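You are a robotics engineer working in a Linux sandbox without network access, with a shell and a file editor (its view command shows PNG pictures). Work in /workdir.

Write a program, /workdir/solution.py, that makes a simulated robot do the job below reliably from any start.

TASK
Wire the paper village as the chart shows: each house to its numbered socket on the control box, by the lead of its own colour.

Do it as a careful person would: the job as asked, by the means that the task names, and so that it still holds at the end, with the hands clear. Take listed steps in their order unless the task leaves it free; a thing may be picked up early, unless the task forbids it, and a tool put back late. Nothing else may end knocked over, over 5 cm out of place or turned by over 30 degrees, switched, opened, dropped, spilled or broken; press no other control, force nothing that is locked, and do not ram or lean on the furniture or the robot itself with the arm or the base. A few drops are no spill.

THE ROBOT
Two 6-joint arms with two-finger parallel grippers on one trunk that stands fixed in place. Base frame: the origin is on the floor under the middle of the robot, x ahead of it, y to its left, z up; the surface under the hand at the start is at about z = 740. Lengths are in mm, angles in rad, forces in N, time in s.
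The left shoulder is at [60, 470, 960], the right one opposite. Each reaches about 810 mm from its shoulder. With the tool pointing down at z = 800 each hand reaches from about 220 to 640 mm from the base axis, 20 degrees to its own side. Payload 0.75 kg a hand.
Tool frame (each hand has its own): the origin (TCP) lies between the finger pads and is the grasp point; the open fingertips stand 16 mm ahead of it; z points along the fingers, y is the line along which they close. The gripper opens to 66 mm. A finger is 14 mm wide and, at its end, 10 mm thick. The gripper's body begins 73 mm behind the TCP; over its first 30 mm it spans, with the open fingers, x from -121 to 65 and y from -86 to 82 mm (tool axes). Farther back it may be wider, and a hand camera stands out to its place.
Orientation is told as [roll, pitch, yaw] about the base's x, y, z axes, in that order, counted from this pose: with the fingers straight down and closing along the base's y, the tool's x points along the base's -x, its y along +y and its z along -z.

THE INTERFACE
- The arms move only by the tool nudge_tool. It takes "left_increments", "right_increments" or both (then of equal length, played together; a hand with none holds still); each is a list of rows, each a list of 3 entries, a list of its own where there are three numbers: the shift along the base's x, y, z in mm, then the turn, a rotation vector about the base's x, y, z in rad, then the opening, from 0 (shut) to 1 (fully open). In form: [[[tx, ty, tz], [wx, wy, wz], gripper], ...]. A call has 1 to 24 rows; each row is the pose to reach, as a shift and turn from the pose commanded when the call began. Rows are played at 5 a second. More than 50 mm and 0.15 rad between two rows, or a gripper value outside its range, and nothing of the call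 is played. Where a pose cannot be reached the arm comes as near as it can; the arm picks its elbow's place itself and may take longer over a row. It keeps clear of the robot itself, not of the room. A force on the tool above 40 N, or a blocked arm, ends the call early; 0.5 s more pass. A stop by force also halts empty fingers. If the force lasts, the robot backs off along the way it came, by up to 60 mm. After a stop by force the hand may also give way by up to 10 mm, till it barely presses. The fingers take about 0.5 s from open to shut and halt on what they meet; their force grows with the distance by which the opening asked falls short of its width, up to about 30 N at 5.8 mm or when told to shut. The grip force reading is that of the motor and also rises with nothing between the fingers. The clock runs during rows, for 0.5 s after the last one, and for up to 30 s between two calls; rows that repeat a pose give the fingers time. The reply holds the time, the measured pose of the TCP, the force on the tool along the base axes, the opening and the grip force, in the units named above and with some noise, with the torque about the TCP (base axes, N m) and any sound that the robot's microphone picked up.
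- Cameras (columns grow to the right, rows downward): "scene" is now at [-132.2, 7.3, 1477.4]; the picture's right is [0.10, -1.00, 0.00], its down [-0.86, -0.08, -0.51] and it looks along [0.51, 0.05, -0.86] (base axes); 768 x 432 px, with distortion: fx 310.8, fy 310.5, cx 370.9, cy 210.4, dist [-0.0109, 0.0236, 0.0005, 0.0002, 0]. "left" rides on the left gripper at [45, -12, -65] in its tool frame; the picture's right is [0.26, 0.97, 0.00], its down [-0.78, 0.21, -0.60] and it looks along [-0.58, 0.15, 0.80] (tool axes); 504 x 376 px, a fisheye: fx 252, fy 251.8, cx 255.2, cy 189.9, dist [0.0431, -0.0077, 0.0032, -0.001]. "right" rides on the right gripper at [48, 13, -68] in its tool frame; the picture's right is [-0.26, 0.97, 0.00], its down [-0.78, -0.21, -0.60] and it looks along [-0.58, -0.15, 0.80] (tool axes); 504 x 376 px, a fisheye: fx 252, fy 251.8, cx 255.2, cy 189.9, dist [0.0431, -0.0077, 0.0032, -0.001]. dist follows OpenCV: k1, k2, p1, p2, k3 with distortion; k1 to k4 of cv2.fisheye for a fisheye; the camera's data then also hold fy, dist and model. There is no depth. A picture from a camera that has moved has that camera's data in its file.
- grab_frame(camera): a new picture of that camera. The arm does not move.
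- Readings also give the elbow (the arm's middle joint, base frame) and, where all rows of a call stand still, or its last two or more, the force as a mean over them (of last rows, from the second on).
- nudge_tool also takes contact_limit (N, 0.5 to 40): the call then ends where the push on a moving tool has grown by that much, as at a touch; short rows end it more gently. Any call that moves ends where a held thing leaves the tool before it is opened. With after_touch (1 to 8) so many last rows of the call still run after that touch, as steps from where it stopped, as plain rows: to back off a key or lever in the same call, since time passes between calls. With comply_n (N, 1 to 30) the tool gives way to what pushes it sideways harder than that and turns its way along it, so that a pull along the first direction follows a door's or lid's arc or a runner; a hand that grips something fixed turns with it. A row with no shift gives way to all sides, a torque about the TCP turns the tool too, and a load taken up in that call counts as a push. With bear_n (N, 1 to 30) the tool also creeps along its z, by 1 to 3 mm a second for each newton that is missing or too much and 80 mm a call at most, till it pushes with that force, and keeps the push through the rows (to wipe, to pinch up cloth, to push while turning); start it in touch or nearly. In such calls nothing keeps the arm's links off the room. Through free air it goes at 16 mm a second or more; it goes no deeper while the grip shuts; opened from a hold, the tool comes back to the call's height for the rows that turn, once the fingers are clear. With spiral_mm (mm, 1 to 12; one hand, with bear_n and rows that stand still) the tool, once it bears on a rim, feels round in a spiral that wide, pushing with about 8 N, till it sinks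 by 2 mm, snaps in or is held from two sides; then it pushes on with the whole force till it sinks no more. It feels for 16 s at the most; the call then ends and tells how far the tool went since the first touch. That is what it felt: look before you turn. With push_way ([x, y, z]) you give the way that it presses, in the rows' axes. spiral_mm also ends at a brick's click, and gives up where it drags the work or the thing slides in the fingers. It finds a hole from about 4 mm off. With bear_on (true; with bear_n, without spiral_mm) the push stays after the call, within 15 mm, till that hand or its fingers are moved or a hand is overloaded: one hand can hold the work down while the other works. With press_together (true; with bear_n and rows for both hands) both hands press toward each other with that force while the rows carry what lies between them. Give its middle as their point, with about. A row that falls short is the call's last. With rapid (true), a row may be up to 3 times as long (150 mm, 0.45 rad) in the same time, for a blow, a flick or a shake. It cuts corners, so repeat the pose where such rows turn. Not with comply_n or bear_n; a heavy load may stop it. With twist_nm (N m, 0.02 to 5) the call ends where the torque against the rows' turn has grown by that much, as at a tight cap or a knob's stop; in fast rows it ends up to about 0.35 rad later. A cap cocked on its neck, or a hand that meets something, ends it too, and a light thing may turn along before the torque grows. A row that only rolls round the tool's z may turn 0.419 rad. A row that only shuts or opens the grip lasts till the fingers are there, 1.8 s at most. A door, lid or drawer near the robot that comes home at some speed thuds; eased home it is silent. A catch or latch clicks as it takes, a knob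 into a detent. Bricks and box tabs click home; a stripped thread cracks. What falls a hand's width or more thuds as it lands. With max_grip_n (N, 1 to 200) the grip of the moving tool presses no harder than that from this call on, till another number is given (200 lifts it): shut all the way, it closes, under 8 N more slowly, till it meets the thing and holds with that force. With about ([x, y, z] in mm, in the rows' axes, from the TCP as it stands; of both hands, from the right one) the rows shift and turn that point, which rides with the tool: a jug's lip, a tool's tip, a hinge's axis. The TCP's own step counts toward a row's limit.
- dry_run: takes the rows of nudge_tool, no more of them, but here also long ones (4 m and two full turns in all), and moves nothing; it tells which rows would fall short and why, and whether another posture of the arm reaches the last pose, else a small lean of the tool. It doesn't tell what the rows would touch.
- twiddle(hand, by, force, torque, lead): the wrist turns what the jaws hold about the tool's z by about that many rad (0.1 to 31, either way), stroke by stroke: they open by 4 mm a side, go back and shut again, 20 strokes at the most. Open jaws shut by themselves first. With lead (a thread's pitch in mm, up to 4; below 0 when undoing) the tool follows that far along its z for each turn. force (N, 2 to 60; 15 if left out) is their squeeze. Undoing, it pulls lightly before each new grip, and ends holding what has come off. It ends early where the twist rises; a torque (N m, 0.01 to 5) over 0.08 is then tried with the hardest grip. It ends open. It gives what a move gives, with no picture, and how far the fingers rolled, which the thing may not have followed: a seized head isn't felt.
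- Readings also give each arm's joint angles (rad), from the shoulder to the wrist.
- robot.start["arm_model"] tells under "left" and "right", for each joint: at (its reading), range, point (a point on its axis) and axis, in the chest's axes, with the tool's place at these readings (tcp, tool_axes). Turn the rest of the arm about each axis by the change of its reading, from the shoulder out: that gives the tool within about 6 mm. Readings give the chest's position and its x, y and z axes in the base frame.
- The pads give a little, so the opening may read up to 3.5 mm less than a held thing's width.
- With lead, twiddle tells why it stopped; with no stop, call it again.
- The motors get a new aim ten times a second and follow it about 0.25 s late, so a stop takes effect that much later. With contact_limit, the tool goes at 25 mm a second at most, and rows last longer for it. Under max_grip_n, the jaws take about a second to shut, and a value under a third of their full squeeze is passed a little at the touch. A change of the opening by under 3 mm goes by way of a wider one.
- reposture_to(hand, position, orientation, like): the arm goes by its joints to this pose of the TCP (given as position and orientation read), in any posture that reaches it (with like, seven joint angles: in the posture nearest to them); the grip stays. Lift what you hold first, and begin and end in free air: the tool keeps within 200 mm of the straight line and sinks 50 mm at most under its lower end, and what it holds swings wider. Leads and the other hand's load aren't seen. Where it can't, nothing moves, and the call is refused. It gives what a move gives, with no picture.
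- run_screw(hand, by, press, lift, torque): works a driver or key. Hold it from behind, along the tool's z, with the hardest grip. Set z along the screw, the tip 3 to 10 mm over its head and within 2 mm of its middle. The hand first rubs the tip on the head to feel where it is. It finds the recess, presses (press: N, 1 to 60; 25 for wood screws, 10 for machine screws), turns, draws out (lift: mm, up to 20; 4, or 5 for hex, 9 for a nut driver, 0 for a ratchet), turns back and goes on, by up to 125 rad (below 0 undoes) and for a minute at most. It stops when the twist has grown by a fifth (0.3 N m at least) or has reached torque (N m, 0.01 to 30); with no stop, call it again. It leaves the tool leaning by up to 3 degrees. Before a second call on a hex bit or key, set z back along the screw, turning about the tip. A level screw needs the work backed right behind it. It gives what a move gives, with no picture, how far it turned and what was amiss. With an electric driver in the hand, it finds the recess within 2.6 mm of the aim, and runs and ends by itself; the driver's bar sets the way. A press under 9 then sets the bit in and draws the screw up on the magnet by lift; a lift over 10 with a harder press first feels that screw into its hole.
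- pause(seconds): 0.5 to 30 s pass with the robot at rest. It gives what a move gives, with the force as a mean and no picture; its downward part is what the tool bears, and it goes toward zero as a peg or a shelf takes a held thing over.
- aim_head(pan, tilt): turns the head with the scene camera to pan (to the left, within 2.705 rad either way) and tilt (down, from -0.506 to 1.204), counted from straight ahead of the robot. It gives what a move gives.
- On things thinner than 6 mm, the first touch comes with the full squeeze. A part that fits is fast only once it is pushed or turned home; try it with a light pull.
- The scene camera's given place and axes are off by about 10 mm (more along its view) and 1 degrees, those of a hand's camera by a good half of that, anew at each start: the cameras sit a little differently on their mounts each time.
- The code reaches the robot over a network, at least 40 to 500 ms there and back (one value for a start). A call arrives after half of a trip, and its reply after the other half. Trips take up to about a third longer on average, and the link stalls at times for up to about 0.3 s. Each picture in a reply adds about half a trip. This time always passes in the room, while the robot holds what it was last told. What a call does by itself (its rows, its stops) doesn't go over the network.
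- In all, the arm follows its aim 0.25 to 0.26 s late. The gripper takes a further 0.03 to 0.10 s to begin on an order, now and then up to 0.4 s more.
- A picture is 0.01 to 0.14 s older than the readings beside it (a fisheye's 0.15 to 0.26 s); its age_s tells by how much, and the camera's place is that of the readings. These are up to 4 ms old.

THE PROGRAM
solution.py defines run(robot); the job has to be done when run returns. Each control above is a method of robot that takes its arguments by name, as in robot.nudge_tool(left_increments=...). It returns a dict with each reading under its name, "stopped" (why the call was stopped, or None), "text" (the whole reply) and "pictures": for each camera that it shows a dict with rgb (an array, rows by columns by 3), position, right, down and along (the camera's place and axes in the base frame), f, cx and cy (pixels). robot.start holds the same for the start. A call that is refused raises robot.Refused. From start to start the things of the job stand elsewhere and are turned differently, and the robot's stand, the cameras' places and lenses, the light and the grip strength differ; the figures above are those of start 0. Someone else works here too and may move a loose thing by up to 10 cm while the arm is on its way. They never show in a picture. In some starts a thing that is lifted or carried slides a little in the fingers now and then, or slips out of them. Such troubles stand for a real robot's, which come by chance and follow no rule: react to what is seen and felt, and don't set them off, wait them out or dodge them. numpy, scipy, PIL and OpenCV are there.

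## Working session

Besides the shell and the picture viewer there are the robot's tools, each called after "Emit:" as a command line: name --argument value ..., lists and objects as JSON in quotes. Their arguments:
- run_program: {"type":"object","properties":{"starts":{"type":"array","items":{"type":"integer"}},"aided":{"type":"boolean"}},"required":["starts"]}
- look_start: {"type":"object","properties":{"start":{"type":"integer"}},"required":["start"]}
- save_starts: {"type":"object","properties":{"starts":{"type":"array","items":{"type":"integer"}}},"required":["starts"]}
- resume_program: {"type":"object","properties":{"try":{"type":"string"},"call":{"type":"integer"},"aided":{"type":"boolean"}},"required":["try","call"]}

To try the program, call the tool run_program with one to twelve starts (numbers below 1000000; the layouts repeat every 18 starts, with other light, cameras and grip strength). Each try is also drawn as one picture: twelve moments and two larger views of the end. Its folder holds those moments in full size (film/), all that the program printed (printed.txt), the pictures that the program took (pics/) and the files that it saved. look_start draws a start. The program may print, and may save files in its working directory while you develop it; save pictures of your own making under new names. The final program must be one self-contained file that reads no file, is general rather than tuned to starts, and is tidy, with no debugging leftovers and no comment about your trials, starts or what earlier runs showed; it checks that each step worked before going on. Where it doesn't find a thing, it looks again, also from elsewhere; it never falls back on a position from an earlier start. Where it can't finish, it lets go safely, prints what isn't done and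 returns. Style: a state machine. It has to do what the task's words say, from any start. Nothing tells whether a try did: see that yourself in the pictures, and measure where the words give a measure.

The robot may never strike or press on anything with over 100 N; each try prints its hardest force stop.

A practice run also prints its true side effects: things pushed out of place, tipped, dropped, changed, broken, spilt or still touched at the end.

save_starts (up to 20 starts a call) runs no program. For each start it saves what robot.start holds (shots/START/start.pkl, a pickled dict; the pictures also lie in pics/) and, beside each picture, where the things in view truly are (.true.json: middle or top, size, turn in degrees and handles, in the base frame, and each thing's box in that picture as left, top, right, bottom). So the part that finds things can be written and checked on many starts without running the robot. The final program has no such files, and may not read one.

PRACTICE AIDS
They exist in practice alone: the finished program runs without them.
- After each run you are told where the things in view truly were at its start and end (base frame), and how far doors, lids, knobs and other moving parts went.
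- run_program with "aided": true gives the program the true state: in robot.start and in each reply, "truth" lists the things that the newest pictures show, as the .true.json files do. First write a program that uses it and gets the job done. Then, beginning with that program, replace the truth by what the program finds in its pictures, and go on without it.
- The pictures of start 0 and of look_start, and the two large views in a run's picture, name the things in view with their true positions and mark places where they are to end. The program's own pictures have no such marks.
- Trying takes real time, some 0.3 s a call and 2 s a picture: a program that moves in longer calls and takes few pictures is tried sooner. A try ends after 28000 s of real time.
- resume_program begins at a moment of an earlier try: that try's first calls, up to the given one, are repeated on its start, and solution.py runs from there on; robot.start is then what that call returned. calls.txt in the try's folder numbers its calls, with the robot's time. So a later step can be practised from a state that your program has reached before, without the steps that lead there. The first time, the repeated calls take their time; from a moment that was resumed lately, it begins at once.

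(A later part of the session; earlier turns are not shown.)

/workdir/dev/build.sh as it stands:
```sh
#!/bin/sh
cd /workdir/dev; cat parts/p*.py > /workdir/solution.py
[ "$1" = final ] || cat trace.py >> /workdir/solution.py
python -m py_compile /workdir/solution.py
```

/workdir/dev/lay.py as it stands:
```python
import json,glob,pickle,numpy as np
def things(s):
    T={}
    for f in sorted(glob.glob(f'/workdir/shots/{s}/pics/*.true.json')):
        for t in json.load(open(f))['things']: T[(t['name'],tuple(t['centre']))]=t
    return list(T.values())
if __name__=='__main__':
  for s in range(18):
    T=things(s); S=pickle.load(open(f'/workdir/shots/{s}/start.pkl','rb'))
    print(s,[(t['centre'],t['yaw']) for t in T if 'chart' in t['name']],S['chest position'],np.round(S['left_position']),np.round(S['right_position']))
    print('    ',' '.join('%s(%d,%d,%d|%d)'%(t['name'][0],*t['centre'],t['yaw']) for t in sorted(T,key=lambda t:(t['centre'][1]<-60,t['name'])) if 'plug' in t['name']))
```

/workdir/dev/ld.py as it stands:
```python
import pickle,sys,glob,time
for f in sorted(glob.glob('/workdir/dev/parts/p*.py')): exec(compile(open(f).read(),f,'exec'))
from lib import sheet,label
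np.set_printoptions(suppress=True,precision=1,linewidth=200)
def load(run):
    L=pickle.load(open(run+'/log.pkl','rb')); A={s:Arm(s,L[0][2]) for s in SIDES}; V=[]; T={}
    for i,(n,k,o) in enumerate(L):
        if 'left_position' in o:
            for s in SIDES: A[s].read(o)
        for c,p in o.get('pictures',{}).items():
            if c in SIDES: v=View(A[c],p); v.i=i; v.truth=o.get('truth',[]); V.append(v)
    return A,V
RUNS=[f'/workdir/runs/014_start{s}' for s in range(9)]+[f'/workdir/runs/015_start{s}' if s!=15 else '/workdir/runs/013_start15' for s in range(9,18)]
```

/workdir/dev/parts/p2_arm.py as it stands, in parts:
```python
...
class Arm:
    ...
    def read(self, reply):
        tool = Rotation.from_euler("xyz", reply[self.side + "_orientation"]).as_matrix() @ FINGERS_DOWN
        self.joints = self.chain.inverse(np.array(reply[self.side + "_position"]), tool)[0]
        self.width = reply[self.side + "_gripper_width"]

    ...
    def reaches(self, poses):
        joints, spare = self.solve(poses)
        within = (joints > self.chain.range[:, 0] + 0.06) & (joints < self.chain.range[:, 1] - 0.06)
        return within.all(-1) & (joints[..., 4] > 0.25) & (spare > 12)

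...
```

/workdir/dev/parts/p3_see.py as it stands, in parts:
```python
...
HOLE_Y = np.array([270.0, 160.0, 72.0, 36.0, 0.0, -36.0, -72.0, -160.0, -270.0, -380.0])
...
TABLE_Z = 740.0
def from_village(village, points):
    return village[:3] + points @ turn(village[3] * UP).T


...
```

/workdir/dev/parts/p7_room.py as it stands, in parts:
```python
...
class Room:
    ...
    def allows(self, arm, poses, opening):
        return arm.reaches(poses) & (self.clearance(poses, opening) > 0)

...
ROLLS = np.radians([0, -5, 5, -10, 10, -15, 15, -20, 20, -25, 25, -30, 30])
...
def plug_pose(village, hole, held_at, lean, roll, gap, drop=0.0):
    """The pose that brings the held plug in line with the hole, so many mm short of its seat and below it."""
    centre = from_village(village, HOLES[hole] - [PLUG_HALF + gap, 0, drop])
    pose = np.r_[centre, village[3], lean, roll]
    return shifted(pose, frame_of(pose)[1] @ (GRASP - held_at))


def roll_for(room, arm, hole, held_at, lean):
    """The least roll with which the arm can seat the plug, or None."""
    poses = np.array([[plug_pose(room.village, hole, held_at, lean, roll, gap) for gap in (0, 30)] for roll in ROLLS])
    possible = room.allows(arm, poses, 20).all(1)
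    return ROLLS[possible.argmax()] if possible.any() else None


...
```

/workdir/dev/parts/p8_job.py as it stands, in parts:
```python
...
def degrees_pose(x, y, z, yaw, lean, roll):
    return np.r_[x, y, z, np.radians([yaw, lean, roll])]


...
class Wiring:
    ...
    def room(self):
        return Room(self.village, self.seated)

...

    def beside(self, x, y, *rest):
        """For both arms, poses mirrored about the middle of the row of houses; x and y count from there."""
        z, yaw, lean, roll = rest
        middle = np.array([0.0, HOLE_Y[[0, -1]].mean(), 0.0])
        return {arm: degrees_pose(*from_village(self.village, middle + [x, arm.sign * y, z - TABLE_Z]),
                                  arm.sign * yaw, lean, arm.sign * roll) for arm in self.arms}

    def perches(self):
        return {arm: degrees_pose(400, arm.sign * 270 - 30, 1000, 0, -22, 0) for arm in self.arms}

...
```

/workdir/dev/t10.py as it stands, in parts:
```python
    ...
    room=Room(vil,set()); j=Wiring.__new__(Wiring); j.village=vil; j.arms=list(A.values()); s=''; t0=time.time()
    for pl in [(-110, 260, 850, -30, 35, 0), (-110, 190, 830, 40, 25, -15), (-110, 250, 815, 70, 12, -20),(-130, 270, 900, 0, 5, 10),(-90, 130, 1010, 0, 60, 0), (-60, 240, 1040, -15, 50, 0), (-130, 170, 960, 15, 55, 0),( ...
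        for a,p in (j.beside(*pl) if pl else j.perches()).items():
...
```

```bash
cd /workdir/dev; python - <<'E'
s=open('parts/p7_room.py').read()
s=s.replace('''    poses = np.array([[plug_pose(room.village, hole, held_at, lean, roll, gap) for gap in (0, 30)] for roll in ROLLS])
    possible = room.allows(arm, poses, 20).all(1)
''','''    poses = np.array([plug_pose(room.village, hole, held_at, lean, roll, gap) for roll in ROLLS for gap in (0, 30)])
    possible = room.allows(arm, poses, 20).reshape(-1, 2).all(1)
''')
open('parts/p7_room.py','w').write(s)
E
sed -i 's/850, -30, 35, 0)/850, -25, 22, 8)/' parts/p8_job.py t10.py; python t10.py
```

```text
0 2.1  g3(d237):l15,15|5 g8(d245):r25,-20|6 p4(d46):l25,-20|6 y2(d99):r25,0|2 b6(d25):l15,-35|22 b7(d50):r10,20|13
1 2.2  g8(d228):r25,-15|4 y2(d63):r25,10|3 b6(d39):l30,-25|11 b7(d42):r25,35|19
     l(-30, 130, 930, 0, 0, 0):0,38
2 2.3  g3(d219):l25,15|4 g8(d234):r25,-20|6 b6(d78):l25,-10|6 b7(d40):r25,35|19
3 2.2  g3(d246):l15,15|5 g8(d224):r25,-15|4 y2(d119):r30,0|2 b6(d38):l25,-35|20 b7(d43):r25,35|19
4 2.1  g3(d231):l15,15|5 g8(d227):r25,-20|6 y2(d99):r25,0|2 b6(d38):l15,-35|22 b7(d29):r25,35|19
     l(-100, 130, 950, 0, -8, 0):0,87 l(-30, 130, 930, 0, 0, 0):0,38
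5 2.3  r0(d173):l20,-10|2 r5(d44):r25,20|6 p4(d96):l25,0|2 b6(d66):l20,-10|22 b7(d72):r25,10|2
6 2.1  g8(d216):r25,-10|2 y2(d166):r25,0|2 b6(d38):l10,-25|15 b7(d38):r25,35|19
7 1.9  g8(d244):r25,-20|6 y2(d61):r25,15|5 b6(d99):l25,0|1 b7(d12):l5,-35|inf
     l(-30, 130, 930, 0, 0, 0):0,38
8 1.8  g3(d226):l25,15|4 g8(d228):r25,-15|4 p4(d56):l25,-20|6 p9(d35):r20,35|20 b6(d84):r35,-10|3 b7(d49):r15,20|12
9 2.0  g8(d237):r25,-20|6 r0(d244):l25,20|6 y2(d107):r25,0|2 b6(d37):l30,-5|1 b7(d77):r25,10|2
     l(-30, 130, 930, 0, 0, 0):0,37
10 1.5  y2(d133):r30,0|5 b6(d41):l15,-25|15 b7(d35):r25,35|19
11 1.5  g3(d239):l15,15|5 g8(d235):r25,-15|4 y2(d76):r30,10|3 b6(d113):l25,0|1 b7(d36):r25,35|19
     l(-100, 130, 950, 0, -8, 0):0,88 l(-30, 130, 930, 0, 0, 0):0,38
12 1.6  g3(d246):r15,15|5 g8(d237):r25,-20|6 r0(d30):l10,-25|16 p9(d176):r20,0|1 y1(d88):r25,-5|1 y2(d50):r20,30|14
13 1.8  g8(d218):r25,-10|2 r5(d213):r25,-10|2 y2(d75):r25,5|2 b6(d45):l25,-20|7 b7(d33):r25,30|14
14 2.3  g8(d245):r25,-20|6 y2(d19):l5,-35|inf b6(d62):l25,-20|7 b7(d58):r25,15|4
     l(-100, 130, 950, 0, -8, 0):0,88 l(-30, 130, 930, 0, 0, 0):0,38
15 2.2  p4(d135):l30,0|1 y2(d132):r25,0|1 b6(d37):l20,-25|30 b7(d43):r25,25|10
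16 2.2  g3(d246):l15,15|5 g8(d222):r25,-15|4 r5(d10):l5,-35|inf p4(d28):l25,-15|4 y2(d115):r25,0|2 b6(d64):l25,-15|4 b7(d35):r25,35|19
17 2.1  r5(d242):r15,-15|5 y2(d156):r25,0|2 b6(d49):l10,-20|11 b7(d38):r25,35|19
```

```bash
cd /workdir/dev; python - <<'E'
s=open('parts/p8_job.py').read()
i=s.index('    def beside'); j=s.index('    def perches')
s=s[:i]+'''    def beside(self, x, y, z, yaw, lean, roll):
        """For both arms, poses mirrored about the middle of the row of houses; x and y count from there."""
        poses = {}
        for arm in self.arms:
            for further in range(0, 200, 15):
                place = [x, HOLE_Y[[0, -1]].mean() + arm.sign * (y + further), z - TABLE_Z]
                poses[arm] = degrees_pose(*from_village(self.village, np.array(place)),
                                          arm.sign * yaw, lean, arm.sign * roll)
                if arm.reaches(poses[arm]):
                    break
        return poses

'''+s[j:]
open('parts/p8_job.py','w').write(s)
E
./build.sh
```

```text
(no output)
```

Emit:
run_program --starts '[0,9]' --aided true

```text
start 0: the program ran to its end; ended at 818 s after 380 calls; force stops 1, the hardest at 40 N; side effects: none; picture: runs/016_start0/film.png
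truly, at the start (base frame, mm): green lead middle [228.0, -10.0, 743.0]; green plug middle [230.0, 253.0, 746.0], turned 0.0 degrees; green plug middle [226.0, -273.0, 746.0], turned 0.0 degrees; red lead middle [382.0, -164.0, 743.0]; red plug middle [422.0, 94.0, 746.0], turned -1.0 degrees; red plug middle [331.0, -421.0, 746.0], turned -11.0 degrees; pink lead middle [370.0, 73.0, 743.0]; pink plug middle [421.0, 330.0, 747.0], turned -9.0 degrees; pink plug middle [316.0, -182.0, 746.0], turned -2.0 degrees; yellow lead middle [323.0, -30.0, 743.0]; yellow plug middle [292.0, 229.0, 746.0], turned 10.0 degrees; yellow plug middle [372.0, -288.0, 746.0], turned 6.0 degrees; blue lead middle [432.0, -84.0, 743.0]; blue plug middle [443.0, 179.0, 746.0], turned -1.0 degrees; blue plug middle [421.0, -346.0, 746.0], turned -2.0 degrees; wiring chart middle [683.0, -10.0, 903.0], turned -91.0 degrees
truly, at the end (base frame, mm): green lead middle [264.0, -66.0, 747.0]; green plug middle [441.0, 56.0, 767.0], turned 111.0 degrees; green plug middle [226.0, -303.0, 747.0], turned 4.0 degrees; red lead middle [351.0, 114.0, 759.0]; red plug middle [458.0, 280.0, 774.0], turned 92.0 degrees; red plug middle [458.0, -26.0, 774.0], turned 92.0 degrees; pink lead middle [378.0, -164.0, 751.0]; pink plug middle [458.0, 10.0, 774.0], turned -92.0 degrees; pink plug middle [458.0, -370.0, 774.0], turned 91.0 degrees; yellow lead middle [357.0, 94.0, 753.0]; yellow plug middle [458.0, 170.0, 774.0], turned -85.0 degrees; yellow plug middle [457.0, 83.0, 774.0], turned 93.0 degrees; blue lead middle [444.0, -83.0, 743.0]; blue plug middle [443.0, 179.0, 747.0], turned -2.0 degrees; blue plug middle [461.0, -345.0, 747.0], turned 2.0 degrees; wiring chart middle [683.0,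 -10.0, 903.0], turned -91.0 degrees
18 houses: red yellow blue green pink - sockets 1 to 5: yellow green pink red blue
195 hindered: the hole can't be reached with this grip
202 green plug: not found where it can be picked up
207 green plug: not found where it can be picked up
212 green plug: not found where it can be picked up
217 green plug: not found where it can be picked up
231 blue plug: not gripped
240 green plug: not found where it can be picked up
245 green plug: not found where it can be picked up
250 green plug: not found where it can be picked up
255 green plug: not found where it can be picked up
260 green plug: not found where it can be picked up
265 green plug: not found where it can be picked up
270 green plug: not found where it can be picked up
275 green plug: not found where it can be picked up
280 green plug: not found where it can be picked up
285 green plug: not found where it can be picked up
290 green plug: not found where it can be picked up
295 green plug: not found where it can be picked up
300 green plug: not found where it can be picked up
305 green plug: not found where it can be picked up
310 green plug: not found where it can be picked up
315 green plug: not found where it can be picked up
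320 green plug: not found where it can be picked up
325 green plug: not found where it can be picked up
337 hindered: no place to lay the plug down
344 green plug: not found where it can be picked up
349 green plug: not found where it can be picked up
354 green plug: not found where it can be picked up
359 green plug: not found where it can be picked up
364 green plug: not found where it can be picked up
369 green plug: not found where it can be picked up
374 green plug: not found where it can be picked up
379 green plug: not found where it can be picked up
380 seated: [0, 1, 2, 4, 5, 9]
380 picks 40 t 817.7 cpu 149

start 9: the program ran to its end; ended at 1556 s after 742 calls; force stops 0; side effects: none; picture: runs/016_start9/film.png
truly, at the start (base frame, mm): green lead middle [246.0, -126.0, 743.0]; green plug middle [267.0, 134.0, 747.0], turned 0.0 degrees; green plug middle [233.0, -388.0, 746.0], turned -4.0 degrees; red lead middle [248.0, -46.0, 743.0]; red plug middle [226.0, 214.0, 746.0], turned 4.0 degrees; red plug middle [266.0, -306.0, 746.0], turned 3.0 degrees; pink lead middle [344.0, 67.0, 743.0]; pink plug middle [374.0, 328.0, 746.0], turned -7.0 degrees; pink plug middle [313.0, -193.0, 746.0], turned -2.0 degrees; yellow lead middle [326.0, -12.0, 743.0]; yellow plug middle [315.0, 229.0, 746.0], turned -21.0 degrees; yellow plug middle [363.0, -258.0, 746.0], turned -9.0 degrees; blue lead middle [413.0, -120.0, 743.0]; blue plug middle [433.0, 142.0, 746.0], turned -4.0 degrees; blue plug middle [393.0, -382.0, 746.0], turned -4.0 degrees
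truly, at the end (base frame, mm): green lead middle [361.0, -82.0, 752.0]; green plug middle [457.0, 46.0, 774.0], turned -87.0 degrees; green plug middle [457.0, -260.0, 774.0], turned -118.0 degrees; red lead middle [352.0, 103.0, 755.0]; red plug middle [457.0, 280.0, 774.0], turned -88.0 degrees; red plug middle [457.0, -26.0, 773.0], turned 120.0 degrees; pink lead middle [370.0, -176.0, 752.0]; pink plug middle [457.0, 10.0, 773.0], turned -85.0 degrees; pink plug middle [458.0, -370.0, 774.0], turned 92.0 degrees; yellow lead middle [341.0, 140.0, 752.0]; yellow plug middle [458.0, 170.0, 774.0], turned -90.0 degrees; yellow plug middle [458.0, 82.0, 774.0], turned 101.0 degrees; blue lead middle [378.0, -37.0, 760.0]; blue plug middle [373.0, -74.0, 750.0], turned 34.0 degrees; blue plug middle [457.0, -150.0, 774.0], turned 93.0 degrees; smoke puff middle [395.0, 555.0, 764.0], turned -90.0 degrees
18 houses: red yellow blue green pink - sockets 1 to 5: yellow green pink red blue
57 yellow plug: didn't go in
122 blue plug: not found where it can be picked up
210 blue plug: not found where it can be picked up
312 blue plug: didn't go in
312 hindered: no place to lay the plug down
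486 blue plug: not found where it can be picked up
491 blue plug: not found where it can be picked up
496 blue plug: not found where it can be picked up
501 blue plug: not found where it can be picked up
510 blue plug: not found where it can be picked up
515 blue plug: not found where it can be picked up
520 blue plug: not found where it can be picked up
742 seated: [0, 1, 2, 3, 4, 5, 7, 8, 9]
742 picks 40 t 1556.2 cpu 202
```

```bash
cd /workdir/runs; head -150 016_start0/trace.txt | cut -c1-230
```

```text
0 t0 == find_village  cpu 1
1 t3    l 11 [400. 100. 990.   0.  55.   0.] e [-1.9  1.5 -0.9 -0.7 -0.2  0.5] F [ 0.7 -1.   2.9] w 66.0
1 t3    r 11 [ 400. -160.  990.    0.   55.    0.] e [-2.4  0.4 -4.5  0.8 -0.1 -0.4] F [ 1.2 -0.2  1.7] w 65.5
4 t6    l 4 [360. 100. 900.   0.  40.   0.] e [-0.2  0.3  1.2 -0.   0.4  0.2] F [-0.7 -0.1  2.3] w 66.0
4 t6    r 4 [ 360. -160.  900.    0.   40.    0.] e [-0.3 -4.2  2.8 -0.5  0.5 -0.5] F [-0.6  0.2  2.5] w 65.5
6 t6 == measure_arms  cpu 4
7 t13    l 11 [358.6 211.9 850.  -25.   22.    8. ] e [-0.7  2.   3.3  0.6 -0.2 -1. ] F [ 3.2 -4.2 -2.1] w 66.0
7 t13    r 11 [ 360.1 -308.1  850.    25.    22.    -8. ] e [-1.2  2.1  4.1 -0.3 -0.4  1. ] F [ 3.7  3.2 -2.3] w 65.5
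10 t18    l 18 [358.8 141.9 830.   40.   25.  -15. ] e [ 0.5 -0.6 -1.8 -0.2  1.2  1. ] F [-2.   4.5  1.1] w 66.0
10 t18    r 18 [ 359.9 -238.1  830.   -40.    25.    15. ] e [-0.1 -0.6 -2.2  0.   1.1 -1.4] F [-2.  -3.5  2.1] w 65.5
13 t22    l 12 [358.6 201.9 815.   70.   12.  -20. ] e [-0.1 -0.1  1.6  0.3  0.4 -0.3] F [ 2.9 -4.7 -2.7] w 66.0
13 t22    r 12 [ 360.1 -298.1  815.   -70.    12.    20. ] e [ 0.3  0.1  2.2 -0.4  0.   0.5] F [ 3.8  3.5 -2.3] w 65.5
16 t28    l 21 [338.6 221.8 900.    0.    5.   10. ] e [ 0.4 -1.1  1.8  0.4 -1.2 -0.4] F [-0.3  0.9 -2.5] w 66.0
16 t28    r 21 [ 340.2 -318.2  900.     0.     5.   -10. ] e [ 1.4  0.5  1.1 -0.2 -1.   0.5] F [ 0.2 -0.3 -3.1] w 65.5
18 t28 == read_chart  cpu 8
18 t28 [469.8   9.9 739.9   0.1] [(23, array([ -0.8,  -0.1,   0.1,   1.9,  -0.3,  -2.4,  10.2,   4.4, -15.9,  -0.2,   0.3,   0.6])), (22, array([ 1. ,  0.4, -0.1, -2.6, -1. , -0. , -2.8, -3.2,  7.3,  0.3, -0.2, -0.4]))]
18 t28 !! houses: red yellow blue green pink - sockets 1 to 5: yellow green pink red blue
18 t28 == look_over_table  cpu 13
19 t39    l 9 [ 400.  240. 1000.   -0.  -22.    0.] e [ 2.3 -0.7 -5.6  0.1 -0.4  0.1] F [-5.8  3.1 -1.6] w 66.0
19 t39    r 9 [ 400. -300. 1000.   -0.  -22.    0.] e [ 2.5  2.  -4.7 -0.1 -0.5 -0.1] F [-5.9 -2.  -1.2] w 65.5
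21 t39 == approach left pink hole 4 [420.1 331.2] yaw 82 L0.58 stance [ 25. -20.] cost 6.2  cpu 15
21 t39    plugs y(373,-288|-83 0.68) r(332,-421|-100 0.69) b(422,-346|-91 0.65) p(316,-182|-92 0.64) r(421,92|90 0.64) y(290,228|101 0.62) g(226,-274|-89 0.61) b(442,179|89 0.59) p(420,331|81 0.58) g(228,253|92 0.56)
22 t46    l 14 [401.9 289.4 887.7  44.4   3.3 -10.8] e [-3.1 -0.2  4.1 -0.2  0.6  0.7] F [ 4.6 -1.6 -1.6] w 25.5
23 t49    l 13 [401.4 331.8 797.3  81.8  25.  -20. ] e [-1.4  1.1 -0.7 -0.7  1.2  0.2] F [-3.   2.8  2.1] w 25.5
24 t49 == grasp left pink hole 4 [419.6 330.3] yaw 82 L0.81 stance [ 25. -20.] cost 6.2  cpu 16
25 t52    l 5 [413.6 329.2 762.3  81.8  25.  -20. ] e [-0.8 -1.3  0.2  0.1 -0.  -0. ] F [-2.7  1.6  2.8] w 25.5
26 t54    l 4 [417.5 328.6 751.3  81.8  25.  -20. ] e [-0.6  0.6  2.4  0.1  0.  -0. ] F [-10.2   2.5  13.4] w 25.6
27 t55    l 3 [418.2 328.5 749.3  81.8  25.  -20. ] e [ 0.5  0.6  2.9 -0.1  0.5 -0.4] F [-11.3   2.6  17.7] w 16.3
28 t56    l 3 [418.5 328.4 748.6  81.8  25.  -20. ] e [ 1.8  0.4  2.9 -0.3  0.4 -0.2] F [-10.6   3.5  18.8] w 11.8
29 t56    hold [-4.5 -0.8 -2.2  5.2] L0.68 holes [] [([422.0, 330.0, 746.0], -7.0, 90), ([316.0, -182.0, 747.0], -2.0, 90)]
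30 t59    l 5 [401.7 330.9 795.1  81.8  25.  -20. ] e [-0.5 -0.  -7.5  0.3 -0.5  0.6] F [ 3.2 -2.6 -3.7] w 11.8
30 t59 == lay_down left pink hole 4 [419.6 330.3] yaw 82 L0.81 stance [ 25. -20.] cost 6.2  cpu 16
31 t62    l 12 [391.5 285.3 792.8  60.   30.2   0. ] e [ 1.1  2.3 -1.5  0.2 -0.6  0.2] F [-3.3  3.2  1.1] w 11.8
32 t64    l 6 [399.  298.3 748.8  60.   30.2   0. ] e [-2.4 -1.7  3.9 -0.1 -0.2  0.2] F [-3.  -1.8 10.4] w 11.8
33 t66    l 3 [396.6 296.5 752.7  59.9  30.    0.2] e [-1.5  2.6 -4.   0.2  0.4  0.1] F [-2.8  1.9  2.1] w 25.7
34 t68    l 4 [399.  298.3 792.8  60.   30.2   0. ] e [ 1.8 -3.4  0.8 -0.2 -0.1 -0.3] F [ 0.  -0.9 -4.1] w 25.7
34 t68 == look_over_table  cpu 16
35 t73    l 22 [ 400.  240. 1000.   -0.  -22.    0.] e [ 4.2 -1.8 -1.8  1.2 -1.1 -0.1] F [-6.6  3.1 -1.7] w 25.7
37 t73 == approach left pink hole 4 [394.8 300.5] yaw 59 L0.57 stance [25.  0.] cost 0.0  cpu 18
37 t73    plugs r(333,-421|-100 0.70) y(373,-289|-84 0.67) p(313,-204|-101 0.65) b(422,-347|-92 0.65) r(420,92|90 0.66) y(290,228|100 0.64) g(226,-274|-89 0.60) p(394,300|58 0.57) g(228,253|91 0.57)
38 t81    l 21 [393.8 298.8 792.5  58.9  25.    0. ] e [-4.6  3.3  2.1 -0.5  1.3  0.9] F [-4.3  2.6  1.6] w 25.7
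39 t81 == grasp left pink hole 4 [394.7 300.1] yaw 60 L0.82 stance [25.  0.] cost 0.0  cpu 19
40 t83    l 4 [393.7 298.4 757.5  59.6  25.    0. ] e [-0.   0.2  1.3  0.1  0.1 -0.2] F [-3.3  1.9  2.5] w 25.7
41 t85    l 4 [393.7 298.4 746.5  59.6  25.    0. ] e [ 0.7 -0.4  0.5 -0.3 -0.2 -0.2] F [-5.1  2.1  7.8] w 25.9
42 t86    l 3 [393.7 298.4 746.   59.6  25.    0. ] e [-0.1  0.3  1.1  0.1  0.5  0.2] F [-4.3  3.1  7.3] w 15.9
43 t88    l 3 [393.7 298.4 746.   59.6  25.    0. ] e [ 0.4 -0.2  1.  -0.2 -0.2  0.2] F [ 0.5 -2.   8.8] w 11.7
44 t88    hold [ 0.9 -0.4 -0.2  2.6] L0.63 holes [] [([394.0, 300.0, 747.0], -35.0, 89), ([313.0, -204.0, 747.0], -11.0, 90)]
45 t90    l 5 [393.7 298.4 792.5  59.6  25.    0. ] e [-1.1 -0.4 -3.6  0.3 -0.4 -0.1] F [ 1.4 -0.9 -3.9] w 11.7
45 t90 == carry left pink hole 4 [394.7 300.1] yaw 60 L0.82 stance [25.  0.] cost 0.0  cpu 19
46 t94    l 17 [427.1  10.2 768.2   0.1  27.6   0. ] e [ -0.1   4.9 -10.3  -0.2  -1.2   0.7] F [-2.   4.9  2.6] w 11.7
46 t94 == insert left pink hole 4 [394.7 300.1] yaw 60 L0.82 stance [25.  0.] cost 0.0  cpu 19
47 t96    l 2 [427.1  10.2 768.2   0.1  27.6   0. ] e [-0.6  0.5 -3.7  0.1 -0.2  0.2] F [ 1.  -0.9 -4.6] w 11.7
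48 t96    hold [ 2.7 -0.1 -1.4 -1.5] L0.65 holes [0, 1, 4] [([427.0, 11.0, 765.0], -77.0, 92), ([320.0, -250.0, 747.0], 11.0, 90)]
49 t98    l 3 [436.4   9.8 774.3   0.1  26.1   0. ] e [ 2.3 -2.6  5.  -0.   0.3 -0.5] F [-3.4  5.2 -1.2] w 11.7
50 t99    l 2 [443.4   9.8 774.3   0.1  26.1   0. ] e [-0.8 -0.9 -0.2  0.3 -0.1  0.1] F [-4.5  7.3  1.2] w 11.7
51 t110    l 6 [442.6   8.9 774.2   0.4  26.    0.1] e [14.6  1.3  0.2 -2.2 -3.1  2.3] F [-12.3   9.3   3.9] w 11.7 the left tool went since the first touch: [8.3, 2.2, 1.1] heard: snap stopped in row 6 (left hand): it sank and be
51 t110 == let_go left pink hole 4 [394.7 300.1] yaw 60 L0.82 stance [25.  0.] cost 0.0  cpu 20
52 t112    l 3 [457.2  10.3 774.4  -1.8  22.9   2.4] e [-1.3  2.1 -2.6 -0.1 -0.2  0.4] F [ 3.1 -4.4 -1.2] w 20.8
53 t113    l 4 [442.4  11.2 804.   -1.9  22.7   2.8] e [ 1.  -1.4  7.1  0.4 -0.3 -0.2] F [ 6.4 -8.4 -2.4] w 20.8
54 t113    seat 4 pink L0.80 gap -1.0 [([458.0, 10.0, 774.0], -103.0, 88), ([320.0, -251.0, 747.0], 19.0, 90)]
54 t113 == look_over_table  cpu 20
55 t117    l 13 [ 400.  240. 1000.   -0.  -22.    0.] e [ 3.2 -4.7 11.   0.8  0.3 -0.8] F [-6.3  3.7 -1.9] w 20.8
57 t117 == approach right pink hole 9 [ 320.8 -252.7] yaw -73 L0.66 stance [25.  0.] cost 0.2  cpu 23
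57 t117    plugs r(332,-422|-101 0.73) y(373,-289|-82 0.70) p(320,-252|-72 0.66) b(422,-347|-91 0.65) r(421,92|88 0.65) y(291,229|100 0.63) g(226,-275|-89 0.61) g(228,253|91 0.57) p(465,38|2 0.48)
58 t126    r 23 [ 320.2 -250.8  792.5  -72.5   25.     0. ] e [-6.7 -2.8  2.9  0.5  2.2 -1.1] F [-1.8 -2.6  1.3] w 24.8
59 t126 == grasp right pink hole 9 [ 321.5 -253.4] yaw -70 L0.88 stance [25.  0.] cost 0.2  cpu 24
60 t129    r 4 [ 320.8 -251.6  757.5  -70.4   25.     0. ] e [ 1.7  0.8  0.9 -0.1 -0.1  0.4] F [-0.7 -0.1  2. ] w 24.8
61 t131    r 2 [ 320.8 -251.6  757.5  -70.4   25.     0. ] e [-1.5 -1.4 -0.3 -0.2  0.4 -0.3] F [ 0.5 -0.1  1.8] w 24.8
62 t132    r 2 [ 320.8 -251.6  757.5  -70.4   25.     0. ] e [-0.2 -0.  -1.1  0.1 -0.1 -0.2] F [ 0.   0.8 -2. ] w 24.8
63 t133    r 3 [ 320.8 -251.6  746.5  -70.4   25.     0. ] e [ 0.6  2.   1.3 -0.1 -0.4  0.2] F [-2.4 -3.3  2.8] w 24.8
64 t134    r 3 [ 320.8 -251.6  746.   -70.4   25.     0. ] e [ 1.3  1.9  2.   0.6 -0.   0.6] F [2.5 3.8 8.4] w 15.8
65 t136    r 3 [ 320.8 -251.6  746.   -70.4   25.     0. ] e [-0.9  1.1  2.   0.3  0.1  0. ] F [-3.5 -0.6  9.7] w 11.7
66 t136    hold [ 0.7  0.2 -0.2  3.7] L0.75 holes [] [([458.0, 10.0, 774.0], -103.0, 88), ([319.0, -251.0, 746.0], 20.0, 90)]
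67 t138    r 4 [ 320.8 -251.6  792.5  -70.4   25.     0. ] e [ 0.1 -2.4 -3.6 -0.9 -0.  -0.4] F [-1.1 -0.5 -4.8] w 11.6
67 t138 == carry right pink hole 9 [ 321.5 -253.4] yaw -70 L0.88 stance [25.  0.] cost 0.2  cpu 24
68 t142    r 17 [ 427.7 -370.7  768.2    0.1   28.7   -5. ] e [-3.4  0.7 -2.7  0.4 -1.9  0.7] F [ 1.2 -0.5  2.6] w 11.7
68 t142 == insert right pink hole 9 [ 321.5 -253.4] yaw -70 L0.88 stance [25.  0.] cost 0.2  cpu 24
69 t142    hold [ 2.1  0.1 -0.9 -1.7] L0.72 holes [9] [([458.0, 10.0, 774.0], -102.0, 89), ([425.0, -370.0, 765.0], 93.0, 92)]
70 t145    r 3 [ 437.8 -370.2  773.8    0.1   26.9   -5. ] e [ 1.9 -0.3  1.8  0.1  0.5 -0.1] F [ 0.6  0.  -3.2] w 11.7
71 t146    r 2 [ 444.8 -370.2  773.8    0.1   26.9   -5. ] e [-0.3 -0.8 -0.8 -0.4 -0.2 -0.2] F [-4.8 -1.3  1.8] w 11.7
72 t150    r 6 [ 444.5 -371.   773.    -0.3   26.7   -5.2] e [13.4  1.2  0.2  0.3 -1.5 -1.2] F [-12.2  -1.6   6.3] w 11.6 the right tool went since the first touch: [5.7, 0.1, 0.7] heard: snap stopped in row 6 (right hand): it san
72 t150 == let_go right pink hole 9 [ 321.5 -253.4] yaw -70 L0.88 stance [25.  0.] cost 0.2  cpu 25
73 t151    r 3 [ 457.9 -369.8  773.2   -0.    25.2   -6.4] e [-3.1 -0.2 -1.2 -0.3 -0.8  0.1] F [ 2.8  1.  -3.9] w 20.5
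74 t153    r 4 [ 440.3 -366.5  803.6   -0.3   24.5   -6.3] e [ 2.7 -0.1  8.8  0.2  0.5  0.1] F [ 4.6  1.7 -4. ] w 20.5
75 t153    seat 9 pink L0.87 gap -1.0 [([458.0, 10.0, 774.0], -101.0, 89), ([458.0, -370.0, 774.0], 91.0, 91)]
75 t153 == look_over_table  cpu 25
76 t157    r 12 [ 400. -300. 1000.    0.  -22.    0.] e [ 5.3  1.5 -1.6 -0.5 -0.  -0.4] F [-5.9 -2.1 -1.5] w 20.5
78 t157 == approach right red hole 5 [ 332.8 -421.9] yaw -101 L0.70 stance [25.  0.] cost 0.0  cpu 26
78 t157    plugs r(332,-421|-100 0.70) y(373,-289|-82 0.65) b(422,-347|-92 0.64) r(421,92|89 0.65) y(291,228|101 0.62) g(229,253|91 0.55) g(226,-274|-90 0.52)
79 t163    r 14 [ 366.2 -364.3  888.2  -54.8    3.4   -0.2] e [-4.1 -0.9  5.1  0.4  0.9 -0.2] F [ 5.1  1.6 -1.4] w 24.5
80 t166    r 13 [ 333.1 -419.9  792.5 -100.8   25.     0. ] e [-0.4 -1.3 -1.3  0.2  1.1 -0.2] F [-2.6 -1.5  2.9] w 24.5
81 t166 == grasp right red hole 5 [ 332.7 -421.8] yaw -101 L0.88 stance [25.  0.] cost 0.0  cpu 27
82 t168    r 4 [ 333.1 -419.8  757.5 -101.    25.     0. ] e [-0.1  1.5  1.2  0.1 -0.3  0.3] F [0.9 0.3 2.6] w 24.5
83 t170    r 4 [ 333.1 -419.8  746.5 -101.    25.     0. ] e [ 0.8 -0.3 -0.  -0.1  0.  -0.1] F [-3.8 -0.6  4.3] w 24.7
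84 t171    r 3 [ 333.1 -419.8  746.  -101.    25.     0. ] e [ 0.4 -0.5  0.5  0.4  0.3 -0. ] F [2.2 0.6 7.2] w 15.7
85 t173    r 3 [ 333.1 -419.8  746.  -101.    25.     0. ] e [-1.6 -0.1  0.6  0.1  0.4  0.1] F [2.2 0.9 8.4] w 11.6
86 t173    hold [ 2.1  0.  -0.7  3.1] L0.69 holes [] [([422.0, 94.0, 747.0], -1.0, 90), ([328.0, -421.0, 747.0], -11.0, 90)]
87 t175    r 5 [ 333.1 -419.8  792.5 -101.    25.     0. ] e [ 0.8  2.1 -1.2 -0.6 -0.8 -0.1] F [-0.2 -0.1 -4.4] w 11.6
87 t175 == carry right red hole 5 [ 332.7 -421.8] yaw -101 L0.88 stance [25.  0.] cost 0.0  cpu 27
88 t180    r 21 [426.1 -26.2 768.6   0.1  28.1   0. ] e [ -4.   -7.6 -12.5   0.3  -1.7  -0.9] F [-3.6 -4.   1.3] w 11.6
88 t180 == insert right red hole 5 [ 332.7 -421.8] yaw -101 L0.88 stance [25.  0.] cost 0.0  cpu 28
89 t182    r 3 [426.1 -26.2 768.6   0.1  28.1   0. ] e [ 4.1  2.7  0.9 -0.2  0.6  0.2] F [-0.7 -1.5 -2.3] w 11.6
90 t183    r 2 [426.1 -26.2 768.6   0.1  28.1   0. ] e [-1.  -0.5 -4.  -0.2 -0.3 -0.1] F [ 5.1  6.4 -3.5] w 11.6
91 t183    hold [ 2.8 -0.1 -1.  -0.2] L0.70 holes [2, 5, 8] [([403.0, 121.0, 747.0], -172.0, 90), ([425.0, -27.0, 763.0], 94.0, 93)]
92 t185    r 3 [436.9 -25.4 773.6   0.1  27.8   0. ] e [ 1.7 -2.  -1.1 -0.1 -0.1 -0.1] F [-0.3  0.3 -3.8] w 11.6
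93 t186    r 2 [443.9 -25.4 773.6   0.1  27.8   0. ] e [-1.   2.6  4.9  0.3  0.4  0.4] F [-4.3 -5.2  0.7] w 11.6
94 t187    r 2 [443.9 -25.4 773.6   0.1  27.8   0. ] e [ 0.5  0.   0.9 -0.2  0.1 -0.1] F [-2.7 -4.3  1.6] w 11.6
95 t191    r 6 [444.4 -25.4 774.4  -0.   27.9  -0.1] e [12.9 -0.4 -1.8  0.5 -1.2 -0.8] F [-10.5 -10.1   4.6] w 11.6 the right tool went since the first touch: [6.4, -0.2, 0.5] heard: snap stopped in row 6 (right hand): it sank and
95 t191 == let_go right red hole 5 [ 332.7 -421.8] yaw -101 L0.88 stance [25.  0.] cost 0.0  cpu 28
96 t192    r 3 [457.4 -25.8 772.6   0.4  26.8  -0.9] e [-0.9 -1.1 -0.4 -0.2 -0.2 -0.3] F [ 0.7  0.2 -0.4] w 20.8
97 t194    r 4 [440.8 -26.3 803.5   0.2  26.6  -1.2] e [ 0.4  1.8  3.8 -0.1 -0.   0. ] F [ 5.9  9.5 -3.2] w 20.8
98 t194    seat 5 red L0.85 gap -0.5 [([402.0, 121.0, 747.0], -172.0, 90), ([458.0, -26.0, 774.0], 93.0, 91)]
98 t194 == look_over_table  cpu 28
99 t198    r 13 [ 400. -300. 1000.   -0.  -22.    0.] e [ 6.3  2.2 11.1 -1.5  0.2  1. ] F [ 0.8  0.2 -2.6] w 20.8
101 t198 == approach left red hole 0 [402.9 120.7] yaw 98 L0.69 stance [25.  0.] cost 0.0  cpu 30
101 t198    plugs y(376,-287|-86 0.68) r(402,120|97 0.69) b(422,-346|-92 0.63) y(291,229|101 0.64) r(464,-43|-1 0.64) r(464,-3|2 0.63) g(226,-274|-89 0.59) g(229,253|91 0.58)
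102 t204    l 14 [404.2 169.8 908.6  55.7   4.6  -0.3] e [-4.7  1.4  1.4 -0.5  1.5  0.7] F [-4.6  5.3 -0.3] w 24.6
103 t208    l 13 [403.2 118.7 792.5  97.9  25.    0. ] e [-1.3  1.  -3.1 -0.2  1.1 -0.3] F [ 0.2 -0.4  2.8] w 24.6
104 t208 == grasp left red hole 0 [402.2 120.6] yaw 98 L0.82 stance [25.  0.] cost 0.0  cpu 31
105 t211    l 4 [402.5 118.6 757.5  97.9  25.    0. ] e [ 1.3 -0.4  2.5 -0.1 -0.2 -0.2] F [ 0.1 -1.4  2.1] w 24.6
106 t212    l 2 [402.5 118.6 757.5  97.9  25.    0. ] e [-0.9  2.2 -1.9  0.4  0.3 -0.1] F [-1.8  3.   1.3] w 24.6
107 t213    l 2 [402.5 118.6 757.5  97.9  25.    0. ] e [0.1 0.7 1.  0.  0.2 0.1] F [-4.8  8.1  1.8] w 24.6
108 t214    l 3 [402.5 118.6 746.5  97.9  25.    0. ] e [ 0.5 -1.4  0.3 -0.4 -0.4 -0.2] F [-3.3  5.8  1.8] w 24.6
109 t216    l 3 [402.5 118.6 746.   97.9  25.    0. ] e [-0.4 -0.8  0.4  0.  -0.1 -0.1] F [-3.8  4.3  2.3] w 15.6
110 t217    l 3 [402.5 118.6 746.   97.9  25.    0. ] e [-0.9 -0.1  0.3 -0.2  0.1  0.2] F [-4.5  4.5  3.3] w 11.2
111 t217    hold [ 3.9  0.  -0.5  6.3] L0.65 holes [] [([399.0, 121.0, 747.0], -171.0, 90), ([458.0, -26.0, 774.0], 93.0, 91)]
112 t220    l 5 [402.5 118.6 792.5  97.9  25.    0. ] e [-0.5  2.8 -4.9  0.3  0.7  0.3] F [ 2.7 -4.3 -2.9] w 11.2
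112 t220 == carry left red hole 0 [402.2 120.6] yaw 98 L0.82 stance [25.  0.] cost 0.0  cpu 32
113 t225    l 23 [423.6 280.7 768.1   0.2  31.3   0. ] e [-0.6 -3.4  7.5 -0.1 -2.9 -0.6] F [-2.2  1.2  1.6] w 11.2
113 t225 == insert left red hole 0 [402.2 120.6] yaw 98 L0.82 stance [25.  0.] cost 0.0  cpu 32
114 t226    l 2 [423.6 280.7 768.1   0.2  31.3   0. ] e [ 0.4  0.6  0.2  0.1 -0.1 -0. ] F [ 0.3 -0.4  2.6] w 11.2
115 t226    hold [ 4.4  0.  -0.8 -0.9] L0.60 holes [0, 1] [([426.0, 280.0, 769.0], 100.0, 97), ([458.0, -26.0, 774.0], 92.0, 91)]
116 t228    l 3 [434.1 280.9 773.4   0.2  30.4   0. ] e [-0.5 -1.7  0.  -0.2  0.1  0.3] F [-3.   0.4 -0.9] w 11.2
117 t230    l 2 [441.1 280.9 773.4   0.2  30.4   0. ] e [ 0.1  0.5 -1.1 -0.  -0.  -0.2] F [-3.1  1.2  3.5] w 11.2
118 t231    l 2 [441.1 280.9 773.4   0.2  30.4   0. ] e [-0.   0.9 -1.3 -0.  -0.   0.2] F [ 2.   0.4 -2.1] w 11.2
119 t232    l 2 [441.1 280.9 773.4   0.2  30.4   0. ] e [ 0.8 -1.2  2.3 -0.2  0.2  0.2] F [ 1.8 -0.2 -2.8] w 11.2
120 t233    l 2 [441.1 280.9 773.4   0.2  30.4   0. ] e [-2.3  0.1  0.1  0.4 -0.3 -0.3] F [-1.4 -0.1  1.9] w 11.2
121 t245    l 6 [438.7 281.  773.4   0.6  30.2  -0.3] e [17.1 -0.1 -0.4 -0.  -6.2  1.9] F [-12.3   2.5   1.9] w 11.2 the left tool went since the first touch: [10.1, -2.9, 5.3] heard: snap stopped in row 6 (left hand): it sank and
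121 t245 == let_go left red hole 0 [402.2 120.6] yaw 98 L0.82 stance [25.  0.] cost 0.0  cpu 32
122 t246    l 3 [455.8 280.9 773.1   0.5  24.    1.6] e [-3.2  1.5 -1.3  0.1 -0.9  0.3] F [ 0.8 -0.4 -2.6] w 21.5
123 t248    l 4 [438.9 281.2 804.    0.7  23.1   2. ] e [ 3.4 -0.8  9.2 -0.   0.7 -0.6] F [ 4.  -2.1 -3.1] w 21.5
124 t248    seat 0 red L0.76 gap 0.5 [([458.0, 280.0, 774.0], 92.0, 91), ([458.0, -26.0, 774.0], 92.0, 91)]
124 t248 == look_over_table  cpu 33
125 t252    l 11 [ 400.  240. 1000.   -0.  -22.    0.] e [ 5.1 -4.4 -2.3  0.2  0.3  0.3] F [-6.3  3.3 -1.2] w 21.5
125 t252    r 11 [ 400. -300. 1000.    0.  -22.    0.] e [-1.1  0.6 -1.8  0.2 -0.1 -0.5] F [2.6 0.8 1.9] w 20.8
127 t252 == approach left yellow hole 1 [291.4 231.5] yaw 99 L0.65 stance [25.  0.] cost 0.0  cpu 35
127 t252    plugs y(375,-287|-88 0.67) b(422,-345|-92 0.67) r(463,285|1 0.68) y(291,231|98 0.65) g(227,-274|-89 0.63) r(464,-2|2 0.66) r(465,-42|0 0.64) g(229,253|91 0.60) p(466,38|3 0.50)
128 t259    l 14 [343.7 232.3 887.9  53.5   3.6   0.2] e [-3.7  3.7  4.3 -0.4  1.1  0.4] F [0.5 0.4 2. ] w 25.8
129 t262    l 13 [291.7 229.5 792.5  98.6  25.    0. ] e [ 0.4  2.3 -1.  -0.5  1.  -0.4] F [-2.5  4.2  1.6] w 25.8
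130 t262 == grasp left yellow hole 1 [291.5 230.5] yaw 99 L0.81 stance [25.  0.] cost 0.0  cpu 36
```

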